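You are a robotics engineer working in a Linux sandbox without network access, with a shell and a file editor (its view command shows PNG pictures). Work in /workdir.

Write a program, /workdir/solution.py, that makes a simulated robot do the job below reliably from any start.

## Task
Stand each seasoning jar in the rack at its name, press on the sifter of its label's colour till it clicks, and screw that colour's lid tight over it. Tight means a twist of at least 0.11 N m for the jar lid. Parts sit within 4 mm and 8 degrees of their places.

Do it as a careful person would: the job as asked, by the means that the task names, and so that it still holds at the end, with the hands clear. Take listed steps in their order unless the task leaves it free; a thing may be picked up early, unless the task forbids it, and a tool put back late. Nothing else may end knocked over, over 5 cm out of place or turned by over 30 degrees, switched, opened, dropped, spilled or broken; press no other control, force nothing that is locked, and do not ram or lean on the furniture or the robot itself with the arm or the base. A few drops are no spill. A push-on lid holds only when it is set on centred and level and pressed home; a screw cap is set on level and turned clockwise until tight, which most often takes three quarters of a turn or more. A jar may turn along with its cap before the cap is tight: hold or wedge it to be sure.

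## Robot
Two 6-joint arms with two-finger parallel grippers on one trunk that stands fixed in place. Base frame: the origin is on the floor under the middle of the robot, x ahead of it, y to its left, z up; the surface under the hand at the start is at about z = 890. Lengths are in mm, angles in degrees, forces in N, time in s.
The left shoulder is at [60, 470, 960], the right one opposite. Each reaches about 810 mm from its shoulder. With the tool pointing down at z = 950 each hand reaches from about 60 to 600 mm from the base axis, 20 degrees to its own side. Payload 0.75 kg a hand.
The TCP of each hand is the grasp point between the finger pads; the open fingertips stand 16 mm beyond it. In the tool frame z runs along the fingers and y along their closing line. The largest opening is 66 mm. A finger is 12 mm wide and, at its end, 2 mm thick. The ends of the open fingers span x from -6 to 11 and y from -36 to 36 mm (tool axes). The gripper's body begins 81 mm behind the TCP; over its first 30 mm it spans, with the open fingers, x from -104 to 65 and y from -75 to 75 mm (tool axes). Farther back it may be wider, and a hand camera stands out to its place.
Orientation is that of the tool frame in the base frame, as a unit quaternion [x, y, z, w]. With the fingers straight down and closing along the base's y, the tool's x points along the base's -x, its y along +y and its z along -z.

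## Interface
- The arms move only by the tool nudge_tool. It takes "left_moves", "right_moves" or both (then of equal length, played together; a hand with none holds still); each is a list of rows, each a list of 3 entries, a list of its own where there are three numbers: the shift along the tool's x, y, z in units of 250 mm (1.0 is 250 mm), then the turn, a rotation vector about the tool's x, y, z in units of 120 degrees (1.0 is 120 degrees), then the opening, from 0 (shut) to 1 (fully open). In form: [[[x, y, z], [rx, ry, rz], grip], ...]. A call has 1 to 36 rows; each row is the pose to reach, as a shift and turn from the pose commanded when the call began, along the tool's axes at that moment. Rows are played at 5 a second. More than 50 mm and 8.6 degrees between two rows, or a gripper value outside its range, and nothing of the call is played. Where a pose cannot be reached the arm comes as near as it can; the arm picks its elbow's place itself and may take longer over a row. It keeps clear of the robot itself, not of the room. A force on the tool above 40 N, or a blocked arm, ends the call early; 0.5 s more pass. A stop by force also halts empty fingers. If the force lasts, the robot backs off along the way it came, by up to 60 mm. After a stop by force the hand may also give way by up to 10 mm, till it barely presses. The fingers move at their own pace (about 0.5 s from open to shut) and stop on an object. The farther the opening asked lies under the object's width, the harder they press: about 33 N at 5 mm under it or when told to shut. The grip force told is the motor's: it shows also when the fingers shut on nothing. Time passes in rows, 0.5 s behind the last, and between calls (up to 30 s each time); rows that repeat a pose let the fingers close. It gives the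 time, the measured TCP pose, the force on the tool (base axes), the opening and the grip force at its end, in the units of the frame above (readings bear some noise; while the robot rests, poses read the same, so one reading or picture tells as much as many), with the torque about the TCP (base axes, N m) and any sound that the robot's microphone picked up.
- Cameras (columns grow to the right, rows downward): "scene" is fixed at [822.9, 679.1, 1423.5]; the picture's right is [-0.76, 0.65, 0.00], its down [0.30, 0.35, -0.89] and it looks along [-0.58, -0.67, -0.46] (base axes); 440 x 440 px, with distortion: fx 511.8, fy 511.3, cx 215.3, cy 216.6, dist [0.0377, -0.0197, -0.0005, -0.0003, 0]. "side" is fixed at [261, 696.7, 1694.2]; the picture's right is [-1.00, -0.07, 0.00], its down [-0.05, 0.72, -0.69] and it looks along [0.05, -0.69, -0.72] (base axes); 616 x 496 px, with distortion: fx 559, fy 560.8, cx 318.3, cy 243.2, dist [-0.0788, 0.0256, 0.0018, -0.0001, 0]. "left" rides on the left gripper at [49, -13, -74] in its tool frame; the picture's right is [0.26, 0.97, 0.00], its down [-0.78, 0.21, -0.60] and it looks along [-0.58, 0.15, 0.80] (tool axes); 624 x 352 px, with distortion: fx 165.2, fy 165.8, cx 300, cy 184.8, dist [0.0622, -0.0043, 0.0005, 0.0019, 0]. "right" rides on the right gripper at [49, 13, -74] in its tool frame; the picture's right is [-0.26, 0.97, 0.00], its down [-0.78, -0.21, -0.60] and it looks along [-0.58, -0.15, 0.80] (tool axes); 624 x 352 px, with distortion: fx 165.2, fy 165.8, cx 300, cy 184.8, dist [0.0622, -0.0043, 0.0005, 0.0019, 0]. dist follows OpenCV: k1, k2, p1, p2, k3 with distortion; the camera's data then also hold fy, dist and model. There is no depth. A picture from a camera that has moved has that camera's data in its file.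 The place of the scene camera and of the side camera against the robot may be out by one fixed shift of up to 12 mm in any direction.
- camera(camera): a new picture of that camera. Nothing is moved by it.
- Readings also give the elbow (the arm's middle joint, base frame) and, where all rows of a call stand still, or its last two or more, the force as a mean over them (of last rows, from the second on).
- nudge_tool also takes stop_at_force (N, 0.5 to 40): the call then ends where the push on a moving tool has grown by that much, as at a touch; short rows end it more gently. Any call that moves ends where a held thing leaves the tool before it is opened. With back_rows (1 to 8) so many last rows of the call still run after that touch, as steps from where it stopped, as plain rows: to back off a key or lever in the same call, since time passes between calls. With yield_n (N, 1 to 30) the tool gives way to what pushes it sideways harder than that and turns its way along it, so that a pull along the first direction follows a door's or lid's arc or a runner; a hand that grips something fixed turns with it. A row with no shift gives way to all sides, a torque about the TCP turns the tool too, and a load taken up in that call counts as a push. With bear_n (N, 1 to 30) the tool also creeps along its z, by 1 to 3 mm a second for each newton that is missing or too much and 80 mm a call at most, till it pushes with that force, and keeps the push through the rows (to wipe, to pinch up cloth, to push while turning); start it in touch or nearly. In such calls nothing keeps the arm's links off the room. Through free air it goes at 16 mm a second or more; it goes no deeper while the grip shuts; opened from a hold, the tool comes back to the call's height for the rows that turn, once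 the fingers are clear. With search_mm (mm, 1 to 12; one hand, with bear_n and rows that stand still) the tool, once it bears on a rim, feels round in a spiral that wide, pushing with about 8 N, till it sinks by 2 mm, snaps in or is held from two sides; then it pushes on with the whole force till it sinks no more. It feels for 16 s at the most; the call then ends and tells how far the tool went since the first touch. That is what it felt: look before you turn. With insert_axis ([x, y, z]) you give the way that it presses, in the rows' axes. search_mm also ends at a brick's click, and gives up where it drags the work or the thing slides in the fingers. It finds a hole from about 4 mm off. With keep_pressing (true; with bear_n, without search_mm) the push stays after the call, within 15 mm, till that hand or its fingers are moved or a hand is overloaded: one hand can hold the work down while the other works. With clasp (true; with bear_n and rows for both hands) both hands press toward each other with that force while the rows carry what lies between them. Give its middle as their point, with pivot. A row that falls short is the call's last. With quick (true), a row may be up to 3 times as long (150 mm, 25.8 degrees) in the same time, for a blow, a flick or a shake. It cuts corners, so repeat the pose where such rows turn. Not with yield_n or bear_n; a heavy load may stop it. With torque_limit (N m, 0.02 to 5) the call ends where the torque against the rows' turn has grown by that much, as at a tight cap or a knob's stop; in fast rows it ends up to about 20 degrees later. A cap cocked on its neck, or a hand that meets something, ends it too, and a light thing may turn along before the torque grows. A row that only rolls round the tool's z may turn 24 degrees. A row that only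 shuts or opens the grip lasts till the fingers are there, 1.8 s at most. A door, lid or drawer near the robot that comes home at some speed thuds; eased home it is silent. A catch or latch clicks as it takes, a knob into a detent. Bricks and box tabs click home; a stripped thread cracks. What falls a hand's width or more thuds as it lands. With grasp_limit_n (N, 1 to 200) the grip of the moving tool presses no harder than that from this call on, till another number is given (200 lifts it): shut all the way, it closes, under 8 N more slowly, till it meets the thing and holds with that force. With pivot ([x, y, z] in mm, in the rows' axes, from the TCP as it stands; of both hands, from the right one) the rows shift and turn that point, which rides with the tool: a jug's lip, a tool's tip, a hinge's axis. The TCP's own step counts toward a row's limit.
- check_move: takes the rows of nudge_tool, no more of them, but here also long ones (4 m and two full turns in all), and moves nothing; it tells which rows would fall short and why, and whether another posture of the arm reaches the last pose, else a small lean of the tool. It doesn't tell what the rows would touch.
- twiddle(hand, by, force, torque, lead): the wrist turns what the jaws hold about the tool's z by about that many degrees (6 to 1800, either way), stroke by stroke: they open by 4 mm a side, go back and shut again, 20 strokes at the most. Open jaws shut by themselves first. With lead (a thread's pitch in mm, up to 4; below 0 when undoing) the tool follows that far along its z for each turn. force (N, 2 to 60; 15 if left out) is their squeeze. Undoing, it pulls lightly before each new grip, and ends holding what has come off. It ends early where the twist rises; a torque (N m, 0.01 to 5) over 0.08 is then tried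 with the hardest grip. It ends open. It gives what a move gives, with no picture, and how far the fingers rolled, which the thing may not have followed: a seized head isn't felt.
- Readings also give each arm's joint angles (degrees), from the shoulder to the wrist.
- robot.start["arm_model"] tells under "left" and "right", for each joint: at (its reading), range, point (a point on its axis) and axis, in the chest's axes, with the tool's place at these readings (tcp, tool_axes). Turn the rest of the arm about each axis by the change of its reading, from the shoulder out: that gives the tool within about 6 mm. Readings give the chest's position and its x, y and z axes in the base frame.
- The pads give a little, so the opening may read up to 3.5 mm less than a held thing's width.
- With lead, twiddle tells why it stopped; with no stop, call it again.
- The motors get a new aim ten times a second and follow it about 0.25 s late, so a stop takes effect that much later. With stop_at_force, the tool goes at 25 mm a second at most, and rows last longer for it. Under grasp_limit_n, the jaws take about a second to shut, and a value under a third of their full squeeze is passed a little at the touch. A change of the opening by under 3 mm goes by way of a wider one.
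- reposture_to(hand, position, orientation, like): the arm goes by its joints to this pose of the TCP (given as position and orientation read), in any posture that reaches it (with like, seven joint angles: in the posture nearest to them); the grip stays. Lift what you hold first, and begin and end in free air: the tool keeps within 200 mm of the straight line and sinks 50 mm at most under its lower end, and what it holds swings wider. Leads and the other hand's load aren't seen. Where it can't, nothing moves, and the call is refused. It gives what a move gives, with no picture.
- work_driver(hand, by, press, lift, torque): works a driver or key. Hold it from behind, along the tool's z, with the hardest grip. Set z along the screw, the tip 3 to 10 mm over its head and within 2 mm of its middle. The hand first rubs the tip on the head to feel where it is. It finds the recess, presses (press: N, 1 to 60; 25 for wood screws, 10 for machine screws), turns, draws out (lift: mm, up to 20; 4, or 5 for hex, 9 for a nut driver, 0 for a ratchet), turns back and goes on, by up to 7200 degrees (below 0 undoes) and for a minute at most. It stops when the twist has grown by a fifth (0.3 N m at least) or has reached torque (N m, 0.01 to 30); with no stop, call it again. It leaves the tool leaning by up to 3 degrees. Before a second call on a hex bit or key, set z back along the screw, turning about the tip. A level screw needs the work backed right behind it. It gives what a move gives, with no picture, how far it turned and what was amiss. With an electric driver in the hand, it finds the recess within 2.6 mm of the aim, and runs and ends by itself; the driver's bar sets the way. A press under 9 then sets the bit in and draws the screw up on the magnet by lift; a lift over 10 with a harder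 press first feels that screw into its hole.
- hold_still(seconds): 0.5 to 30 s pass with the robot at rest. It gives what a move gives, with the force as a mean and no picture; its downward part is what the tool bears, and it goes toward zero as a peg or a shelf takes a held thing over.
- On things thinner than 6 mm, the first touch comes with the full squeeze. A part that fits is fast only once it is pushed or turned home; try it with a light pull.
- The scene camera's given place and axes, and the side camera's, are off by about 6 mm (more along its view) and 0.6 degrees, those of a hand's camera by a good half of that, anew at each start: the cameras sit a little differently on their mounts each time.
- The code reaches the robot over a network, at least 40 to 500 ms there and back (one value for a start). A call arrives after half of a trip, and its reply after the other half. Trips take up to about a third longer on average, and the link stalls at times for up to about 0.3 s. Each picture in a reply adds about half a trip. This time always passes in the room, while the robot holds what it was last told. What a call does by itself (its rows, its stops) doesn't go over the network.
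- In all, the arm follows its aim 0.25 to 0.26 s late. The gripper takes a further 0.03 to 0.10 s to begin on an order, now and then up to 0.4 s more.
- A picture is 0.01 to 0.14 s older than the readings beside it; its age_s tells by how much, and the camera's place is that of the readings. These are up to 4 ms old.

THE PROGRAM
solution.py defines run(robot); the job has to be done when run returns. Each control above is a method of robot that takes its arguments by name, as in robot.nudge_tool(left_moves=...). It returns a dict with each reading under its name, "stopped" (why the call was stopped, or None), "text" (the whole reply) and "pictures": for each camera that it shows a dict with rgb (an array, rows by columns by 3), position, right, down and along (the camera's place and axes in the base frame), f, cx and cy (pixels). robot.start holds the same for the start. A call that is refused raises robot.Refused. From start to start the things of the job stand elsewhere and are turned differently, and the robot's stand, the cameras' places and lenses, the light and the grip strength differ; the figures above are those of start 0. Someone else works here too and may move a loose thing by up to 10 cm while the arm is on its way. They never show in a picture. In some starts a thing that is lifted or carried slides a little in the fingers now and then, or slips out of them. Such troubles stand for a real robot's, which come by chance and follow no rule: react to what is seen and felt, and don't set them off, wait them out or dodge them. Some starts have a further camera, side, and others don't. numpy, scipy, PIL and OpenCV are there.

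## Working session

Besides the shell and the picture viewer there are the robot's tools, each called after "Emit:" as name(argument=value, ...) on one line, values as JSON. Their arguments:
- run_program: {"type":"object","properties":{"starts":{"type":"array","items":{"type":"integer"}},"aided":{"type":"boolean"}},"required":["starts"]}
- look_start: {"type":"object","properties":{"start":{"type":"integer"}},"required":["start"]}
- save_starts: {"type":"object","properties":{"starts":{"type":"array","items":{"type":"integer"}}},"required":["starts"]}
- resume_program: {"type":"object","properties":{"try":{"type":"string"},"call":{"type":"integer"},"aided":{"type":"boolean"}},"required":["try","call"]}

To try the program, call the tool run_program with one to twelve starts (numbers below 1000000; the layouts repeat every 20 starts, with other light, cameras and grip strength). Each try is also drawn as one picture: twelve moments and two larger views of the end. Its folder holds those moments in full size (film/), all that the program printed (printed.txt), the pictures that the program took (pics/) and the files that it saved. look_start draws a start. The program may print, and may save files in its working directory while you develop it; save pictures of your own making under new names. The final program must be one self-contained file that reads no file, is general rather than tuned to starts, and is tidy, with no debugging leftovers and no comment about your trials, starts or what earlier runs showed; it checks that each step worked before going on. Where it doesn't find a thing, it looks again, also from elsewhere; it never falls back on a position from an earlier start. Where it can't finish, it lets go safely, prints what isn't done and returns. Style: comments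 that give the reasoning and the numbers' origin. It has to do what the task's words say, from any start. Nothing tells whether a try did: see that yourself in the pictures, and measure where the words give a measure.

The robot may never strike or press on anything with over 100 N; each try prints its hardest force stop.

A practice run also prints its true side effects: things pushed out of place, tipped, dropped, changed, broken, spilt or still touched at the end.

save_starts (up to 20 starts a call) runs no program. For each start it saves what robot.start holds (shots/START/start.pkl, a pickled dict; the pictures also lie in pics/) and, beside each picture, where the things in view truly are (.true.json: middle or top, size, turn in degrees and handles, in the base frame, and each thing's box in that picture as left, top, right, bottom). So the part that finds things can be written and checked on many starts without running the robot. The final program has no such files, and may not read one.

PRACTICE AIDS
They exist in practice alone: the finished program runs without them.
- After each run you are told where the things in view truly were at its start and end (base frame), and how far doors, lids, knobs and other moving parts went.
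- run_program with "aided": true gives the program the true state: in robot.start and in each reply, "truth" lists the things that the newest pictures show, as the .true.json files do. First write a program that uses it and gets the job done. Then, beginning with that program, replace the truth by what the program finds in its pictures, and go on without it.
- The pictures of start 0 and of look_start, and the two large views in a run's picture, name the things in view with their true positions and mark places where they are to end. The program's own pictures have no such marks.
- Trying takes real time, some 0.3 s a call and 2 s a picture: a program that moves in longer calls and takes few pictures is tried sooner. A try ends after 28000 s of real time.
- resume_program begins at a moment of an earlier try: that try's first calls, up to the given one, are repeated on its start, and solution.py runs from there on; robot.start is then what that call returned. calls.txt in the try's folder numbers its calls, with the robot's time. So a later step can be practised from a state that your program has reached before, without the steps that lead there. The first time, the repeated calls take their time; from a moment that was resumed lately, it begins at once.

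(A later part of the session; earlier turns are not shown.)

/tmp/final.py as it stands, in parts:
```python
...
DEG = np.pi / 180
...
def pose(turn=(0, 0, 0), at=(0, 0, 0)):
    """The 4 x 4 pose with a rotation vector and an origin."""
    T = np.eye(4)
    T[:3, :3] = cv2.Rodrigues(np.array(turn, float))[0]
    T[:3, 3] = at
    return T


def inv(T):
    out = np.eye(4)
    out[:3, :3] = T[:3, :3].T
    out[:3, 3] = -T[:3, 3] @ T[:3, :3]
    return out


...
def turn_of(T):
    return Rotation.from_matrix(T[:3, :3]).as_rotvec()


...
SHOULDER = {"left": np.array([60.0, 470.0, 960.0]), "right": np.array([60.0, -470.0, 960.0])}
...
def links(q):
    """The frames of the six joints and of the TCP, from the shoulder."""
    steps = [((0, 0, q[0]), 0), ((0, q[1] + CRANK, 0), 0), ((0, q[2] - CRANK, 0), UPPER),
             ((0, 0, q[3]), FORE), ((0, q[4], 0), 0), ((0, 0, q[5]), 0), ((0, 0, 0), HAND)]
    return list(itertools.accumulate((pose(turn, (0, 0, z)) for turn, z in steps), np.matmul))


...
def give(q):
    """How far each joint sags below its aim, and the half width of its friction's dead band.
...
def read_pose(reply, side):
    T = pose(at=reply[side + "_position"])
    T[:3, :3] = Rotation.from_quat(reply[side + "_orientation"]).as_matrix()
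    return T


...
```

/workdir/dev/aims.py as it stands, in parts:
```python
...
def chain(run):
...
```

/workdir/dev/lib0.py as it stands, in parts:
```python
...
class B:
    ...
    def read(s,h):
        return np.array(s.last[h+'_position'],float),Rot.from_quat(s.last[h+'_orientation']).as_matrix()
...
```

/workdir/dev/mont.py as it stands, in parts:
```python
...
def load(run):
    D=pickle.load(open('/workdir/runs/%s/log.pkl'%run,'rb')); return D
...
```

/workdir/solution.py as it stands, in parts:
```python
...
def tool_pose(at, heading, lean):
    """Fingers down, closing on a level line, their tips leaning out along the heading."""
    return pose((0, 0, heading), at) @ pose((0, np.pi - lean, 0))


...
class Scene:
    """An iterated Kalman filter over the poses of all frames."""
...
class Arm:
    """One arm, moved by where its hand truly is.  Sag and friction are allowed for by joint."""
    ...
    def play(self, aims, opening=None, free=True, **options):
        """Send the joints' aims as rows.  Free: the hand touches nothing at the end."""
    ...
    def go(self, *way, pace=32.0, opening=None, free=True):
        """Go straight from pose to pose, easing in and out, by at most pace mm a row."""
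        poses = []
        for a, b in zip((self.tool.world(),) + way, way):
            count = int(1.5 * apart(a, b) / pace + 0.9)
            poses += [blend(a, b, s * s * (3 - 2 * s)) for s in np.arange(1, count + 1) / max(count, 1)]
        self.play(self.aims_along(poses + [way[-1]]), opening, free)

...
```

```bash
cd /workdir; cat > dev/creep2.py <<'E'
import sys; argv=sys.argv[1:]
exec(open('/workdir/dev/core.py').read())
def campose(p):
    T=pose(at=p['position']); T[:3,:3]=Rotation.from_matrix(np.array([p['right'],p['down'],p['along']]).T).as_matrix(); return T
for run in argv:
    D=pickle.load(open('/workdir/runs/%s/log.pkl'%run,'rb')); L=D['log']
    mount={s:inv(read_pose(D['start'],s))@campose(D['start']['pictures'][s]) for s in SHOULDER}
    R={s:[] for s in SHOULDER}
    for n in range(1,len(L)):
        if L[n][0]=='camera' and L[n-1][0]=='nudge_tool':
            s=L[n][1]['camera']
            if s+'_moves' not in L[n-1][1]: continue
            T=read_pose(L[n-1][2],s); T2=campose(L[n][2]['pictures'][s])@inv(mount[s]); d=inv(T)@T2
            R[s].append(np.r_[d[:3,3],turn_of(d)/DEG,n])
    for s in R:
        A=np.array(R[s]); print(run,s,'mean',A[:,:6].mean(0),'std',A[:,:6].std(0))
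    if run==argv[-1]:
        for a in np.array(R['left'])[20:50]: print(a)
p=L[183][2]; print(p['taken'], {k:v for k,v in list(p['pictures'].values())[0].items() if k!='png'})
print({k:v for k,v in L[184][2].items() if k not in('truth','pictures')})
E
python3 dev/creep2.py 013_start120 013_start121 013_start122 013_start123 013_start125 013_start126
```

```text
013_start120 left mean [-0.27  0.46  0.65  0.02 -0.02 -0.01] std [0.39 0.35 0.32 0.05 0.05 0.05]
013_start120 right mean [-0.39  0.21 -0.2   0.    0.03  0.  ] std [0.28 0.21 0.26 0.06 0.07 0.06]
013_start121 left mean [ 0.7   0.11 -0.29 -0.06 -0.02  0.07] std [0.49 0.21 0.3  0.05 0.05 0.04]
013_start121 right mean [-0.01 -0.03 -0.19 -0.01 -0.06 -0.01] std [0.21 0.15 0.17 0.05 0.05 0.04]
013_start122 left mean [ 0.63 -0.33 -0.03 -0.05 -0.08  0.05] std [0.37 0.22 0.25 0.05 0.05 0.04]
013_start122 right mean [ 0.02  0.07 -0.03  0.04  0.01 -0.07] std [0.2  0.16 0.18 0.03 0.05 0.04]
013_start123 left mean [ 0.96 -0.04 -0.43  0.01 -0.07 -0.05] std [0.57 0.22 0.38 0.05 0.06 0.05]
013_start123 right mean [ 0.39  0.02  0.28 -0.05  0.06 -0.01] std [0.29 0.21 0.23 0.06 0.06 0.05]
013_start125 left mean [ 0.27  0.5   0.6  -0.01 -0.03 -0.03] std [0.31 0.52 0.31 0.07 0.06 0.04]
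013_start125 right mean [-0.34  0.36 -0.24 -0.06 -0.01 -0.01] std [0.23 0.19 0.16 0.06 0.04 0.05]
013_start126 left mean [ 1.51 -0.22 -0.22 -0.08  0.12  0.13] std [0.64 0.27 0.42 0.06 0.08 0.05]
013_start126 right mean [ 0.29  0.03 -0.13  0.06 -0.08 -0.02] std [0.36 0.14 0.2  0.08 0.06 0.05]
[ 1.71 -0.31 -0.57 -0.11  0.06  0.12 86.  ]
[ 1.44 -0.37 -0.5  -0.08  0.11  0.15 93.  ]
[ 1.65 -0.26 -0.48 -0.13  0.09  0.16 95.  ]
[ 1.61 -0.3  -0.89 -0.02  0.05  0.16 97.  ]
[  1.8   -0.33  -0.72  -0.05   0.17   0.18 100.  ]
[  1.77  -0.35  -0.78  -0.02   0.07   0.2  102.  ]
[  1.74  -0.36  -0.85  -0.09   0.22   0.18 109.  ]
[  1.75  -0.45  -0.7   -0.12   0.14   0.17 112.  ]
[  1.63  -0.47  -0.94  -0.07   0.09   0.22 114.  ]
[  1.53  -0.24  -0.5   -0.14   0.1    0.2  116.  ]
[  1.09  -0.75  -0.58   0.02  -0.09   0.03 119.  ]
[  1.99  -0.07  -0.88  -0.02   0.14   0.18 126.  ]
[  1.68  -0.17  -0.55  -0.05   0.05   0.18 132.  ]
[  1.98  -0.35  -0.85  -0.12   0.12   0.18 139.  ]
[  2.2   -0.32  -0.34  -0.15   0.1    0.13 141.  ]
[  1.94  -0.54  -0.68  -0.05   0.21   0.2  145.  ]
[  1.57  -0.25  -0.73  -0.06   0.11   0.15 149.  ]
[  1.24  -0.16  -0.17  -0.15   0.15   0.11 151.  ]
[  1.56  -0.15  -0.3   -0.08   0.06   0.14 153.  ]
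[  1.48  -0.19  -0.23  -0.11   0.15   0.07 155.  ]
[  1.47   0.28  -0.38  -0.09   0.12   0.1  160.  ]
[  1.82  -0.56  -0.59  -0.13   0.28   0.12 162.  ]
[  2.27  -0.54  -0.51  -0.14   0.25   0.11 165.  ]
[  2.12  -0.59  -0.64  -0.08   0.15   0.21 172.  ]
[  2.15  -0.53  -0.53  -0.12   0.16   0.21 179.  ]
[  2.07  -0.58  -0.43   0.04   0.17   0.27 183.  ]
[  2.02  -0.32  -0.57  -0.1    0.2    0.16 185.  ]
[  1.81  -0.49  -0.51  -0.09   0.13   0.11 187.  ]
[  2.29  -0.47  -0.42  -0.05   0.12   0.21 190.  ]
[  2.3   -0.32  -0.32  -0.05   0.11   0.14 193.  ]
 {'position': array([ 388.5,   53.2, 1040.1]), 'right': array([ 0.82,  0.56, -0.13]), 'down': array([ 0.31, -0.24,  0.92]), 'along': array([ 0.48, -0.79, -0.37]), 'f': 165.2, 'cx': 300.0, 'cy': 184.8, 'fy': 165.8, 'dist': array([ 0.06, -0.  ,  0.  ,  0.  ,  0.  ]), 'model': 'radial', 'age_s': 0.05}
{'stopped': None, 'text': "time: 244.9\nleft_position: [429.4, -18.5, 997.1]\nleft_orientation: [0.543, 0.794, -0.152, 0.226]\nleft_ft_force: [-3.5, 3.9, 0.2]\nleft_moment: [-0.02, -0.02, -0.01]\nleft_finger_gap: 36.0\nleft_grasp_force: 24.8\nleft_joint angles: [49.8, 32.9, 0.0, 59.5, 11.2, 57.9, -22.4]\nleft_elbow: [196.3, 307.2, 1179.7]\nright_position: [294.9, -386.5, 1078.4]\nright_orientation: [-0.156, 0.986, 0.017, 0.065]\nright_ft_force: [0.4, -0.3, 0.1]\nright_moment: [0.02, 0.01, -0.03]\nright_finger_gap: 66.1\nright_grasp_force: 0.0\nright_joint angles: [19.0, -25.7, 0.0, 111.9, 0.7, 86.3, 1.0]\nright_elbow: [-13.0, -496.0, 1257.7]\nleft joints allow a turn about the tool's z of: [150.0, -190.0]\nchest position: [-0.1, 0.1, 959.9]\nchest axes: [[1.0, 0.0, 0.0], [0.0, 1.0, 0.0], [0.0, 0.0, 1.0]]", 'time': 244.9, 'left_position': [429.4, -18.5, 997.1], 'left_orientation': [0.543, 0.794, -0.152, 0.226], 'left_ft_force':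 [-3.5, 3.9, 0.2], 'left_moment': [-0.02, -0.02, -0.01], 'left_finger_gap': 36.0, 'left_grasp_force': 24.8, 'left_joint angles': [49.8, 32.9, 0.0, 59.5, 11.2, 57.9, -22.4], 'left_elbow': [196.3, 307.2, 1179.7], 'right_position': [294.9, -386.5, 1078.4], 'right_orientation': [-0.156, 0.986, 0.017, 0.065], 'right_ft_force': [0.4, -0.3, 0.1], 'right_moment': [0.02, 0.01, -0.03], 'right_finger_gap': 66.1, 'right_grasp_force': 0.0, 'right_joint angles': [19.0, -25.7, 0.0, 111.9, 0.7, 86.3, 1.0], 'right_elbow': [-13.0, -496.0, 1257.7], "left joints allow a turn about the tool's z of": [150.0, -190.0], 'chest position': [-0.1, 0.1, 959.9], 'chest axes': [[1.0, 0.0, 0.0], [0.0, 1.0, 0.0], [0.0, 0.0, 1.0]]}
```

```bash
cd /workdir; cat > dev/creep3.py <<'E'
import sys; argv=sys.argv[1:]
exec(open('/workdir/dev/core.py').read())
def campose(p):
    T=pose(at=p['position']); T[:3,:3]=Rotation.from_matrix(np.array([p['right'],p['down'],p['along']]).T).as_matrix(); return T
for run in argv:
    D=pickle.load(open('/workdir/runs/%s/log.pkl'%run,'rb')); L=D['log']
    for s in SHOULDER:
        P=[]
        for n in range(1,len(L)):
            if L[n][0]=='camera' and L[n-1][0]=='nudge_tool' and L[n][1]['camera']==s and s+'_moves' in L[n-1][1]:
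                P.append((read_pose(L[n-1][2],s),campose(L[n][2]['pictures'][s])))
        T0=read_pose(D['start'],s); C0=campose(D['start']['pictures'][s]); m0=inv(T0)@C0
        A=np.vstack([np.hstack([T[:3,:3],np.eye(3)]) for T,C in P]); y=np.concatenate([C[:3,3]-T[:3,3] for T,C in P])
        x=np.linalg.lstsq(A,y,rcond=None)[0]; x1=np.linalg.lstsq(A[:,:3],y,rcond=None)[0]
        yr=np.concatenate([turn_of(C@inv(T@m0))/DEG for T,C in P]); xr=np.linalg.lstsq(A,yr,rcond=None)[0]
        print(run,s,'start',m0[:3,3],'tool-only',x1,'res %.2f'%(y-A[:,:3]@x1).std(),'| tool+base',x,'res %.2f'%(y-A@x).std(),'| rot',xr,'res %.3f'%(yr-A@xr).std())
E
python3 dev/creep3.py 013_start120 013_start121 013_start122 013_start123 013_start125 013_start126
```

```text
013_start120 left start [ 48.19 -14.   -74.31] tool-only [ 47.94 -13.52 -73.65] res 0.36 | tool+base [ 48.57 -12.91 -73.96   0.31  -1.04  -0.02] res 0.18 | rot [-0.   -0.06 -0.09  0.04  0.03 -0.09] res 0.049
013_start120 right start [ 48.98  12.91 -73.94] tool-only [ 48.55  13.12 -74.16] res 0.24 | tool+base [ 48.63  12.85 -73.95  -0.27   0.18   0.21] res 0.22 | rot [ 0.05  0.02 -0.04  0.04  0.07 -0.02] res 0.059
013_start121 left start [ 48.21 -11.91 -73.88] tool-only [ 48.95 -11.82 -74.13] res 0.36 | tool+base [ 48.51 -12.83 -74.01   0.25   1.21  -0.14] res 0.19 | rot [-0.09 -0.    0.11 -0.06  0.02  0.02] res 0.044
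013_start121 right start [ 48.44  12.6  -74.03] tool-only [ 48.51  12.56 -74.18] res 0.19 | tool+base [ 48.64  12.82 -73.88   0.21  -0.22   0.32] res 0.17 | rot [ 0.   -0.07  0.01 -0.01  0.01  0.02] res 0.049
013_start122 left start [ 46.27 -10.89 -71.55] tool-only [ 47.01 -11.25 -71.5 ] res 0.30 | tool+base [ 46.83 -12.36 -71.38   0.34   1.17   0.05] res 0.16 | rot [-0.07 -0.06  0.12 -0.06  0.    0.05] res 0.047
013_start122 right start [ 48.21  12.55 -74.16] tool-only [ 48.24  12.61 -74.19] res 0.18 | tool+base [ 48.43  12.9  -73.86   0.17  -0.32   0.34] res 0.17 | rot [-0.02 -0.01 -0.03 -0.07  0.    0.02] res 0.038
013_start123 left start [ 48.09 -11.51 -73.77] tool-only [ 49.14 -11.58 -74.14] res 0.41 | tool+base [ 48.52 -12.85 -74.05   0.36   1.51  -0.19] res 0.18 | rot [-0.01 -0.01  0.   -0.07 -0.03  0.03] res 0.051
013_start123 right start [ 48.17  12.6  -74.48] tool-only [ 48.49  12.54 -74.26] res 0.23 | tool+base [ 48.53  12.86 -74.01   0.27  -0.3    0.24] res 0.19 | rot [-0.06 -0.01  0.07 -0.1   0.    0.08] res 0.048
013_start125 left start [ 47.36 -13.56 -73.98] tool-only [ 47.66 -13.09 -73.35] res 0.40 | tool+base [ 48.66 -12.93 -74.02   1.13  -0.73  -0.05] res 0.20 | rot [ 0.06 -0.07  0.05  0.03  0.03  0.11] res 0.056
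013_start125 right start [ 48.99  12.75 -74.01] tool-only [ 48.66  13.03 -74.25] res 0.19 | tool+base [ 48.74  12.89 -73.79  -0.23  -0.08   0.44] res 0.17 | rot [-0.01 -0.    0.    0.03  0.01  0.04] res 0.049
013_start126 left start [ 47.79 -11.25 -73.89] tool-only [ 49.17 -11.47 -74.2 ] res 0.43 | tool+base [ 48.55 -12.87 -73.94   0.57   1.59  -0.08] res 0.22 | rot [ 0.04  0.09  0.13  0.11 -0.06  0.05] res 0.058
013_start126 right start [ 48.14  12.4  -74.28] tool-only [ 48.55  12.49 -74.33] res 0.25 | tool+base [ 48.52  12.91 -74.14   0.32  -0.4    0.19] res 0.19 | rot [ 0.08  0.02  0.08  0.08 -0.09  0.11] res 0.047
```

```bash
cd /workdir; cat > dev/creep4.py <<'E'
import sys; argv=sys.argv[1:]
exec(open('/workdir/dev/core.py').read())
def rawq(reply,side):
    q = np.delete(reply[side + "_joint angles"], 2) * DEG
    return q*(-1, 1, 1, -1, 1, -1) if side=='left' else q
for run in argv:
    D=pickle.load(open('/workdir/runs/%s/log.pkl'%run,'rb')); L=D['log']
    for s in SHOULDER:
        E=[]
        for n,e in enumerate(L):
            if e[0]=='nudge_tool' and s+'_moves' in e[1]:
                T=read_pose(e[2],s); F=pose(at=SHOULDER[s])@links(rawq(e[2],s))[-1]
                E.append(np.r_[T[:3,3]-F[:3,3],turn_of(T@inv(F))/DEG])
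        E=np.array(E); print(run,s,E.mean(0),E.std(0))
E
python3 dev/creep4.py 013_start120 013_start121 013_start122 013_start123 013_start125 013_start126
```

```text
013_start120 left [ 0.02 -0.06 -0.03 -0.03 -0.02  0.04] [0.23 0.24 0.33 0.07 0.06 0.06]
013_start120 right [ 0.03  0.04 -0.03  0.03 -0.02 -0.04] [0.24 0.25 0.34 0.06 0.06 0.06]
013_start121 left [ 0.04 -0.07  0.02 -0.04 -0.01  0.04] [0.26 0.27 0.39 0.06 0.07 0.06]
013_start121 right [ 0.05  0.04  0.06  0.04 -0.02 -0.04] [0.24 0.29 0.32 0.05 0.06 0.06]
013_start122 left [ 0.06 -0.03  0.01 -0.04 -0.03  0.04] [0.24 0.24 0.32 0.07 0.06 0.06]
013_start122 right [ 0.03 -0.04 -0.1   0.   -0.02 -0.05] [0.19 0.22 0.28 0.06 0.06 0.04]
013_start123 left [ 0.04 -0.08  0.02 -0.05 -0.02  0.03] [0.27 0.24 0.36 0.06 0.06 0.06]
013_start123 right [ 0.06  0.03  0.    0.04 -0.01 -0.05] [0.27 0.26 0.36 0.07 0.07 0.06]
013_start125 left [ 0.06 -0.05 -0.03 -0.04 -0.02  0.03] [0.24 0.28 0.37 0.06 0.07 0.06]
013_start125 right [ 0.09 -0.    0.04  0.04 -0.02 -0.04] [0.22 0.25 0.39 0.06 0.07 0.06]
013_start126 left [ 0.06 -0.05  0.   -0.04 -0.02  0.04] [0.27 0.23 0.36 0.07 0.06 0.06]
013_start126 right [ 0.06 -0.03 -0.03  0.03 -0.01 -0.06] [0.24 0.2  0.29 0.07 0.06 0.06]
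```

```bash
cd /workdir; cat >> dev/creep3.py <<'E'
        r=np.linalg.norm((y-A@x).reshape(-1,3),axis=1); rr=np.linalg.norm((yr-A@xr).reshape(-1,3),axis=1)
        print('      pos res pct 50/90/99/max',np.percentile(r,[50,90,99,100]),'rot',np.percentile(rr,[50,90,99,100]), 'mean res',(y-A@x).reshape(-1,3)[np.argsort(-r)[:3]].round(1).tolist())
E
python3 dev/creep3.py 013_start120 013_start121 013_start122 013_start123 013_start125 013_start126 | grep pct
```

```text
      pos res pct 50/90/99/max [0.26 0.41 0.74 1.1 ] rot [0.07 0.12 0.15 0.2 ] mean res [[0.5, 0.0, 1.0], [0.0, -0.0, -0.7], [0.1, 0.0, -0.5]]
      pos res pct 50/90/99/max [0.29 0.49 0.97 1.15] rot [0.08 0.13 0.31 0.32] mean res [[-0.3, -0.0, -1.1], [0.2, 0.2, -0.9], [-0.6, 0.7, 0.0]]
      pos res pct 50/90/99/max [0.26 0.46 0.75 1.26] rot [0.07 0.11 0.15 0.19] mean res [[0.2, -0.2, 1.2], [-0.2, -0.3, -0.4], [-0.2, 0.4, -0.4]]
      pos res pct 50/90/99/max [0.24 0.4  0.69 0.76] rot [0.07 0.12 0.18 0.2 ] mean res [[0.1, 0.2, -0.7], [0.3, -0.0, 0.6], [0.3, 0.2, 0.4]]
      pos res pct 50/90/99/max [0.25 0.37 0.6  0.63] rot [0.08 0.11 0.14 0.2 ] mean res [[0.2, 0.1, 0.6], [0.2, -0.5, 0.3], [0.0, 0.6, -0.1]]
      pos res pct 50/90/99/max [0.24 0.46 0.52 0.53] rot [0.06 0.1  0.11 0.11] mean res [[-0.5, -0.1, -0.1], [0.2, 0.4, 0.2], [-0.2, -0.4, 0.1]]
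      pos res pct 50/90/99/max [0.27 0.43 0.56 0.71] rot [0.07 0.12 0.22 0.28] mean res [[0.3, -0.4, -0.5], [0.3, 0.3, -0.2], [-0.0, -0.4, 0.3]]
      pos res pct 50/90/99/max [0.25 0.52 0.92 1.01] rot [0.07 0.12 0.16 0.19] mean res [[-0.0, 0.4, -0.9], [0.4, -0.1, 0.8], [-0.3, 0.1, -0.5]]
      pos res pct 50/90/99/max [0.26 0.5  0.77 1.65] rot [0.08 0.13 0.28 0.35] mean res [[0.3, -0.1, -1.6], [-0.6, 0.4, -0.2], [0.5, -0.4, -0.4]]
      pos res pct 50/90/99/max [0.25 0.42 0.55 0.6 ] rot [0.07 0.12 0.22 0.27] mean res [[-0.1, 0.1, -0.6], [0.5, -0.0, 0.1], [-0.2, -0.0, -0.4]]
      pos res pct 50/90/99/max [0.25 0.46 1.2  2.6 ] rot [0.07 0.13 0.3  0.57] mean res [[0.3, -0.0, -2.6], [0.1, -0.7, -2.1], [-0.4, 0.2, -1.4]]
      pos res pct 50/90/99/max [0.25 0.55 0.63 0.64] rot [0.08 0.12 0.15 0.16] mean res [[-0.6, -0.2, 0.1], [0.1, 0.2, 0.6], [0.2, -0.4, -0.4]]
```

```bash
cd /workdir; cat > dev/fr.py <<'E'
import sys; __name__='x'
exec(open('/workdir/dev/aims.py').read())
for run in argv:
    C=chain(run)
    for s in SHOULDER:
        E=[e for e in C if e['side']==s]
        out=[]
        for j in range(6):
            X=[];Y=[]
            for a,b in zip(E,E[1:]):
                if a['stopped'] or b['stopped'] or a['gap']!=b['gap'] and abs(a['gap']-b['gap'])>1: continue
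                if np.abs(b['dq']).max()>7*DEG or b['rows']>5 or a['rows']>5: continue
                # the joints were driven on purpose in both calls
                if min(abs(a['dq'][j]),abs(b['dq'][j]))<0.15*DEG or a['dq'][j]*a['daim'][j]<0 or b['dq'][j]*b['daim'][j]<0: continue
                pa=(a['aim']-a['q']-give(a['q'])[0])[j]; pb=(b['aim']-b['q']-give(b['q'])[0])[j]
                X.append((np.sign(b['dq'][j])-np.sign(a['dq'][j]))*give(b['q'])[1][j]); Y.append(pb-pa)
            X=np.array(X);Y=np.array(Y)
            if (X!=0).sum()>1:
                k=X@Y/(X@X); out.append('%5.2f±%.2f(%3d)'%(k,(Y-k*X).std()/DEG/1.41,len(X)))
            else: out.append('      -        ')
        print(run[-3:],s[0],*out)
E
python3 dev/fr.py 013_start120 013_start121 013_start122 013_start123 013_start125 013_start126
```

```text
120 l       -               -          0.60±0.40(  7)  0.13±0.10( 26) -0.05±0.19( 26)  0.55±0.12( 19)
120 r       -               -               -         -0.01±0.16( 22) -0.25±0.20( 29)  1.07±0.25( 16)
121 l       -               -          0.80±0.32(  8)  0.15±0.13( 15)  0.10±0.21( 34)  0.58±0.20( 28)
121 r       -               -          1.01±0.24(  5)  0.23±1.38( 17)  0.25±0.26( 18)  0.79±1.64( 13)
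122 l       -          0.79±0.51( 22)  0.29±0.45( 25) -0.04±0.20( 62)  0.21±0.20( 85)  0.50±0.25( 45)
122 r       -               -               -               -               -               -        
123 l       -          0.67±0.39(  6)  1.10±0.42(  9)  0.45±0.22( 19)  0.10±0.30( 36)  0.97±0.19( 13)
123 r       -               -          0.36±0.22(  9)  0.27±0.22( 28) -0.32±0.20( 30)  0.70±0.25( 21)
125 l       -               -          0.32±0.42( 18)  0.43±0.15( 31) -0.11±0.22( 45)  0.59±0.17( 34)
125 r       -               -          0.51±0.06(  3)  0.27±0.15( 14) -0.09±0.17( 15)  0.72±0.14(  8)
126 l  0.46±0.13(  7)  0.85±0.37( 74) -0.46±0.88( 87) -0.05±0.25(142) -0.26±0.37(262)  0.75±0.26(111)
126 r       -               -               -               -         -0.21±0.09(  4)  0.08±0.15(  5)
```

```bash
cd /workdir; cat > dev/exp_dither.py <<'E'
np.set_printoptions(precision=2,suppress=True,linewidth=200)
def run(robot):
    import pickle
    sc=Scene(); arm=Arm(robot,'left',sc)
    arm.go(tool_pose((420,20,1075),-50*DEG,30*DEG))
    base=arm.aim.copy(); rng=np.random.default_rng(1); b=np.array([.3,1.,.8,.3,.35,.4])*DEG
    def alt(amps,rep=1): return [a*(-1)**k for k,a in enumerate(amps) for _ in range(rep)]
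    S={'direct':None,'ramp8':'r',
       'alt8x3':alt(np.linspace(3,0,9)[:-1]),
       'alt14x2.5':alt(np.linspace(2.5,.3,14)),
       'alt2rows':alt(np.linspace(1.8,.3,7),2),
       'alt5x2':alt([2,1.6,1.2,.8,.4])}
    out={}
    for name,s in S.items():
        P=[]
        for t in range(10):
            goal=base+rng.uniform(-.5,.5,6)*DEG
            if s is None: aims=[goal]*2
            elif isinstance(s,str): aims=list(np.linspace(arm.aim,goal,9)[1:])+[goal]
            else: aims=[goal+a*b for a in s]+[goal]*2
            arm.play(aims,free=False); P.append(np.r_[goal-base,goal-arm.joints.read]/DEG)
        P=np.array(P); out[name]=P
        tip=np.array([links(base+(p[:6]-p[6:]+P[:,6:].mean(0))*DEG)[-1][:3,3]-links(base+p[:6]*DEG)[-1][:3,3] for p in P])
        print('%-10s'%name,'std',P[:,6:].std(0),'mean',P[:,6:].mean(0),'tip',tip.std(0))
    pickle.dump(out,open('dither.pkl','wb'))
E
cat src/[a-e]_*.py dev/exp_dither.py > solution.py
```

```text
(no output)
```

Emit:
run_program(starts=[126,125,120], aided=true)

```text
start 126: the program ran to its end; ended at 203 s after 61 calls; force stops 0; side effects: none; picture: runs/014_start126/film.png
truly, at the start (base frame, mm): seasoning rack middle [445.0, 9.0, 904.0], turned 88.0 degrees; chilli jar middle [425.0, 240.0, 929.0], turned -89.0 degrees; sesame jar middle [302.0, 360.0, 929.0], turned 113.0 degrees; seaweed jar middle [415.0, 316.0, 929.0], turned -83.0 degrees; sea salt jar middle [322.0, 242.0, 929.0], turned 139.0 degrees; jar sifter middle [286.0, -15.0, 896.0], turned 57.0 degrees; jar lid middle [337.0, -324.0, 904.0], turned -179.0 degrees; jar sifter middle [317.0, 154.0, 896.0], turned -75.0 degrees; jar lid middle [432.0, -220.0, 904.0], turned 21.0 degrees; jar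 sifter middle [352.0, -70.0, 896.0], turned -116.0 degrees; jar lid middle [300.0, -176.0, 904.0], turned 157.0 degrees; jar sifter middle [353.0, 51.0, 896.0], turned -180.0 degrees; jar lid middle [424.0, -341.0, 904.0], turned 67.0 degrees; kitchen scale tare button middle [554.0, -45.0, 909.0], slid to -0.0 (shut 0.0, open 2.0); cereal bowl middle [590.0, -180.0, 921.0], turned -90.0 degrees; teaspoon middle [520.0, 250.0, 897.0], turned -90.0 degrees
truly, at the end (base frame, mm): seasoning rack middle [445.0, 9.0, 904.0], turned 88.0 degrees; chilli jar middle [425.0, 240.0, 929.0], turned -89.0 degrees; sesame jar middle [302.0, 360.0, 929.0], turned 113.0 degrees; seaweed jar middle [415.0, 316.0, 929.0], turned -83.0 degrees; sea salt jar middle [322.0, 242.0, 929.0], turned 139.0 degrees; jar sifter middle [286.0, -15.0, 896.0], turned 57.0 degrees; jar lid middle [337.0, -324.0, 904.0], turned -179.0 degrees; jar sifter middle [317.0, 154.0, 896.0], turned -75.0 degrees; jar lid middle [432.0, -220.0, 904.0], turned 21.0 degrees; jar sifter middle [352.0, -70.0, 896.0], turned -116.0 degrees; jar lid middle [300.0, -176.0, 904.0], turned 157.0 degrees; jar sifter middle [353.0, 51.0, 896.0], turned -180.0 degrees; jar lid middle [424.0, -341.0, 904.0], turned 67.0 degrees; kitchen scale tare button middle [554.0, -45.0, 909.0], slid to -0.0 (shut 0.0, open 2.0); kitchen scale middle [640.0, 10.0, 899.0], turned -90.0 degrees; teaspoon middle [520.0, 250.0, 897.0], turned -90.0 degrees
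truly, parts that move: kitchen scale tare button slides from 0 (shut) to 2 (open) mm: -0 at the start, -0 to -0 on the way, -0 at the end
direct     std [0.22 0.28 0.16 0.13 0.21 0.15] mean [-0.03 -1.57 -0.5  -0.1  -0.25  0.02] tip [1.95 1.47 2.24]
ramp8      std [0.2  0.29 0.15 0.18 0.2  0.19] mean [-0.02 -1.27 -0.71 -0.07 -0.19  0.03] tip [1.29 1.36 3.2 ]
alt8x3     std [0.09 0.19 0.15 0.14 0.26 0.09] mean [ 0.04 -1.25 -0.65 -0.15 -0.26  0.1 ] tip [1.08 1.1  1.14]
alt14x2.5  std [0.05 0.13 0.28 0.09 0.16 0.1 ] mean [-0.02 -1.1  -0.76 -0.19 -0.04  0.06] tip [0.77 0.62 1.13]
alt2rows   std [0.09 0.23 0.32 0.17 0.2  0.1 ] mean [-0.01 -1.17 -0.74 -0.2  -0.38  0.12] tip [0.94 1.27 1.42]
alt5x2     std [0.03 0.22 0.32 0.13 0.29 0.12] mean [-0.05 -1.05 -0.86 -0.13 -0.29 -0.01] tip [0.49 0.62 1.84]

start 125: the program ran to its end; ended at 204 s after 61 calls; force stops 0; side effects: none; picture: runs/014_start125/film.png
truly, at the start (base frame, mm): seasoning rack middle [547.0, 55.0, 904.0], turned -88.0 degrees; chilli jar middle [492.0, 309.0, 929.0], turned 21.0 degrees; sesame jar middle [415.0, 383.0, 929.0], turned 132.0 degrees; seaweed jar middle [536.0, 402.0, 929.0], turned 37.0 degrees; sea salt jar middle [407.0, 248.0, 929.0], turned -171.0 degrees; jar sifter middle [404.0, 20.0, 896.0], turned -157.0 degrees; jar lid middle [414.0, -299.0, 904.0], turned -156.0 degrees; jar sifter middle [416.0, 172.0, 896.0], turned -60.0 degrees; jar lid middle [563.0, -144.0, 904.0], turned -12.0 degrees; jar sifter middle [462.0, -40.0, 896.0], turned -174.0 degrees; jar lid middle [451.0, -161.0, 904.0], turned 142.0 degrees; jar sifter middle [400.0, 114.0, 896.0], turned 90.0 degrees; jar lid middle [562.0, -292.0, 904.0], turned 91.0 degrees;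 cereal bowl middle [690.0, -130.0, 921.0], turned -90.0 degrees; kitchen scale tare button middle [654.0, 5.0, 909.0], slid to -0.0 (shut 0.0, open 2.0); mug middle [680.0, -330.0, 937.0], turned 110.0 degrees
truly, at the end (base frame, mm): seasoning rack middle [547.0, 55.0, 904.0], turned -88.0 degrees; chilli jar middle [492.0, 309.0, 929.0], turned 21.0 degrees; sesame jar middle [415.0, 383.0, 929.0], turned 132.0 degrees; seaweed jar middle [536.0, 402.0, 929.0], turned 37.0 degrees; sea salt jar middle [407.0, 248.0, 929.0], turned -171.0 degrees; jar sifter middle [404.0, 20.0, 896.0], turned -157.0 degrees; jar lid middle [414.0, -299.0, 904.0], turned -156.0 degrees; jar sifter middle [416.0, 172.0, 896.0], turned -60.0 degrees; jar lid middle [563.0, -144.0, 904.0], turned -12.0 degrees; jar sifter middle [462.0, -40.0, 896.0], turned -174.0 degrees; jar lid middle [451.0, -161.0, 904.0], turned 142.0 degrees; jar sifter middle [400.0, 114.0, 896.0], turned 90.0 degrees; jar lid middle [562.0, -292.0, 904.0], turned 91.0 degrees; kitchen scale tare button middle [654.0, 5.0, 909.0], slid to -0.0 (shut 0.0, open 2.0); cereal bowl middle [690.0, -130.0, 921.0], turned -90.0 degrees; kitchen scale middle [740.0, 60.0, 899.0], turned -90.0 degrees
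truly, parts that move: kitchen scale tare button slides from 0 (shut) to 2 (open) mm: -0 at the start, -0 to -0 on the way, -0 at the end
direct     std [0.22 0.32 0.16 0.17 0.19 0.21] mean [-0.05 -1.01 -0.51  0.03  0.42 -0.02] tip [2.11 1.5  2.87]
ramp8      std [0.2  0.28 0.17 0.19 0.2  0.2 ] mean [ 0.05 -1.13 -0.55 -0.04  0.38 -0.04] tip [1.44 0.99 3.25]
alt8x3     std [0.08 0.12 0.19 0.07 0.18 0.08] mean [ 0.01 -1.3  -0.69 -0.01  0.49 -0.1 ] tip [0.69 0.62 0.7 ]
alt14x2.5  std [0.05 0.11 0.12 0.16 0.22 0.16] mean [-0.04 -1.17 -0.5   0.02  0.35 -0.05] tip [0.69 0.94 0.91]
alt2rows   std [0.08 0.16 0.18 0.09 0.22 0.11] mean [-0.01 -1.22 -0.59 -0.05  0.35 -0.03] tip [0.87 0.54 1.06]
alt5x2     std [0.06 0.16 0.15 0.1  0.15 0.14] mean [ 0.01 -1.2  -0.43 -0.05  0.27 -0.06] tip [0.62 0.59 1.  ]

start 120: the program ran to its end; ended at 197 s after 61 calls; force stops 0; side effects: none; picture: runs/014_start120/film.png
truly, at the start (base frame, mm): seasoning rack middle [447.0, -4.0, 904.0], turned -89.0 degrees; chilli jar middle [443.0, 215.0, 929.0], turned 124.0 degrees; sesame jar middle [342.0, 308.0, 929.0], turned 76.0 degrees; seaweed jar middle [440.0, 344.0, 929.0], turned 161.0 degrees; sea salt jar middle [308.0, 219.0, 929.0], turned 67.0 degrees; jar sifter middle [344.0, -75.0, 896.0], turned -99.0 degrees; jar lid middle [351.0, -388.0, 904.0], turned 124.0 degrees; jar sifter middle [350.0, 134.0, 896.0], turned 35.0 degrees; jar lid middle [466.0, -209.0, 904.0], turned -31.0 degrees; jar sifter middle [327.0, -150.0, 896.0], turned 1.0 degrees; jar lid middle [342.0, -243.0, 904.0], turned 75.0 degrees; jar sifter middle [339.0, 0.0, 896.0], turned 7.0 degrees; jar lid middle [428.0, -314.0, 904.0], turned 103.0 degrees; cereal bowl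 middle [590.0, -180.0, 921.0], turned -90.0 degrees; kitchen scale tare button middle [554.0, -45.0, 909.0], slid to -0.0 (shut 0.0, open 2.0); teaspoon middle [520.0, 250.0, 897.0], turned -90.0 degrees
truly, at the end (base frame, mm): seasoning rack middle [447.0, -4.0, 904.0], turned -89.0 degrees; chilli jar middle [443.0, 215.0, 929.0], turned 124.0 degrees; sesame jar middle [342.0, 308.0, 929.0], turned 76.0 degrees; seaweed jar middle [440.0, 344.0, 929.0], turned 161.0 degrees; sea salt jar middle [308.0, 219.0, 929.0], turned 67.0 degrees; jar sifter middle [344.0, -75.0, 896.0], turned -99.0 degrees; jar lid middle [351.0, -388.0, 904.0], turned 124.0 degrees; jar sifter middle [350.0, 134.0, 896.0], turned 35.0 degrees; jar lid middle [466.0, -209.0, 904.0], turned -31.0 degrees; jar sifter middle [327.0, -150.0, 896.0], turned 1.0 degrees; jar lid middle [342.0, -243.0, 904.0], turned 75.0 degrees; jar sifter middle [339.0, 0.0, 896.0], turned 7.0 degrees; jar lid middle [428.0, -314.0, 904.0], turned 103.0 degrees; kitchen scale tare button middle [554.0, -45.0, 909.0], slid to -0.0 (shut 0.0, open 2.0); kitchen scale middle [640.0, 10.0, 899.0], turned -90.0 degrees; teaspoon middle [520.0, 250.0, 897.0], turned -90.0 degrees
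truly, parts that move: kitchen scale tare button slides from 0 (shut) to 2 (open) mm: -0 at the start, -0 to -0 on the way, -0 at the end
direct     std [0.25 0.3  0.16 0.22 0.21 0.28] mean [-0.24 -0.89 -0.75  0.1   0.09 -0.38] tip [2.05 1.73 2.52]
ramp8      std [0.18 0.3  0.22 0.14 0.3  0.19] mean [-0.14 -1.   -0.91  0.06  0.11 -0.4 ] tip [1.42 1.44 2.94]
alt8x3     std [0.14 0.23 0.45 0.13 0.25 0.16] mean [-0.13 -1.22 -1.05  0.04  0.21 -0.4 ] tip [1.25 1.07 1.66]
alt14x2.5  std [0.08 0.2  0.38 0.06 0.34 0.13] mean [-0.13 -1.15 -0.88 -0.    0.03 -0.39] tip [0.94 0.7  1.96]
alt2rows   std [0.11 0.26 0.41 0.09 0.19 0.18] mean [-0.13 -1.16 -0.86 -0.05 -0.05 -0.39] tip [0.93 1.13 1.74]
alt5x2     std [0.1  0.23 0.35 0.11 0.17 0.12] mean [-0.14 -1.21 -0.7   0.01 -0.1  -0.47] tip [0.78 1.01 0.78]
```

```bash
cd /workdir; cat > /tmp/a.py <<'E'
import pickle,numpy as np
np.set_printoptions(precision=2,suppress=True,linewidth=200)
for name in ['direct','ramp8','alt8x3','alt14x2.5','alt2rows','alt5x2']:
    P=[];G=[]
    for r in (126,125,120):
        p=pickle.load(open('runs/014_start%d/dither.pkl'%r,'rb'))[name]; P.append(p[:,6:]-p[:,6:].mean(0)); G.append(p[:,:6]-p[:,:6].mean(0))
    P=np.vstack(P);G=np.vstack(G); C=np.corrcoef(P.T)
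    K=np.linalg.lstsq(G,P,rcond=None)[0]
    print(name,'std',P.std(0),'corr23 %.2f 35 %.2f 25 %.2f 46 %.2f 14 %.2f'%(C[1,2],C[2,4],C[1,4],C[3,5],C[0,3]),'slope',np.diag(K),'res',(P-G@K).std(0)*1.15)
    if name in('alt5x2','alt14x2.5'): print(K)
print(pickle.load(open('runs/014_start126/dither.pkl','rb'))['alt14x2.5'])
E
python3 /tmp/a.py
```

```text
direct std [0.23 0.3  0.16 0.18 0.2  0.22] corr23 -0.55 35 -0.02 25 -0.07 46 -0.53 14 -0.10 slope [0.68 1.25 0.33 0.17 0.46 0.48] res [0.12 0.11 0.13 0.16 0.18 0.19]
ramp8 std [0.19 0.29 0.18 0.17 0.24 0.19] corr23 0.07 35 -0.63 25 -0.10 46 -0.25 14 -0.60 slope [0.57 1.01 0.26 0.65 0.49 0.59] res [0.08 0.04 0.15 0.12 0.21 0.1 ]
alt8x3 std [0.11 0.19 0.3  0.12 0.23 0.11] corr23 -0.75 35 -0.64 25 0.29 46 0.00 14 -0.06 slope [ 0.03 -0.17  0.57 -0.03  0.01 -0.09] res [0.12 0.19 0.31 0.11 0.26 0.12]
alt14x2.5 std [0.06 0.15 0.28 0.11 0.25 0.13] corr23 -0.59 35 -0.59 25 0.15 46 -0.69 14 0.09 slope [ 0.02 -0.13 -0.18  0.14 -0.44 -0.11] res [0.07 0.15 0.29 0.12 0.24 0.13]
[[ 0.02  0.07 -0.04  0.11  0.25 -0.07]
 [ 0.01 -0.13 -0.1   0.07  0.12 -0.23]
 [ 0.01 -0.   -0.18 -0.04  0.11 -0.15]
 [ 0.03  0.24  0.54  0.14 -0.77  0.02]
 [ 0.02  0.13  0.11  0.05 -0.44  0.16]
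 [ 0.04 -0.09  0.3   0.15 -0.08 -0.11]]
alt2rows std [0.09 0.22 0.31 0.12 0.21 0.14] corr23 -0.75 35 -0.60 25 0.29 46 -0.50 14 -0.03 slope [ 0.05  0.35  0.37 -0.01 -0.   -0.12] res [0.09 0.23 0.34 0.12 0.22 0.14]
alt5x2 std [0.07 0.21 0.29 0.11 0.21 0.13] corr23 -0.81 35 -0.74 25 0.67 46 -0.62 14 -0.26 slope [ 0.05 -0.08 -0.1   0.2  -0.37  0.08] res [0.08 0.21 0.25 0.12 0.18 0.13]
[[ 0.05 -0.17  0.23 -0.07  0.03 -0.08]
 [ 0.02 -0.08 -0.05  0.02  0.28  0.04]
 [-0.11 -0.01 -0.1   0.66 -0.73  0.24]
 [-0.03  0.17 -0.37  0.2   0.1   0.03]
 [ 0.03 -0.23  0.05  0.17 -0.37  0.27]
 [ 0.06 -0.22  0.58 -0.35 -0.02  0.08]]
[[ 0.25 -0.06 -0.29  0.41 -0.48 -0.2  -0.05 -1.16 -0.65 -0.38 -0.04  0.04]
 [ 0.5  -0.24  0.35  0.11  0.31  0.13 -0.01 -1.18 -0.42 -0.09 -0.35  0.1 ]
 [-0.14  0.26 -0.47 -0.05 -0.13 -0.02 -0.04 -1.24 -0.63 -0.25  0.01  0.24]
 [-0.37 -0.28  0.06 -0.11  0.29  0.11 -0.07 -1.13 -0.75 -0.09  0.03  0.07]
 [ 0.36  0.23  0.1  -0.21  0.28 -0.25 -0.05 -1.04 -1.21 -0.19  0.23 -0.01]
 [-0.42  0.46  0.04  0.27  0.03  0.11 -0.01 -1.15 -0.51 -0.1   0.06 -0.13]
 [-0.47 -0.31  0.17  0.07 -0.34  0.45 -0.06 -1.21 -0.76 -0.31 -0.3   0.02]
 [-0.35  0.01 -0.36  0.22 -0.22 -0.37  0.04 -0.79 -1.19 -0.17 -0.09  0.18]
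 [-0.45 -0.33 -0.31  0.04 -0.05  0.46 -0.01 -1.16 -0.46 -0.12 -0.02  0.  ]
 [ 0.45  0.3   0.17  0.35  0.44 -0.48  0.09 -0.97 -1.07 -0.22  0.06  0.08]]
```

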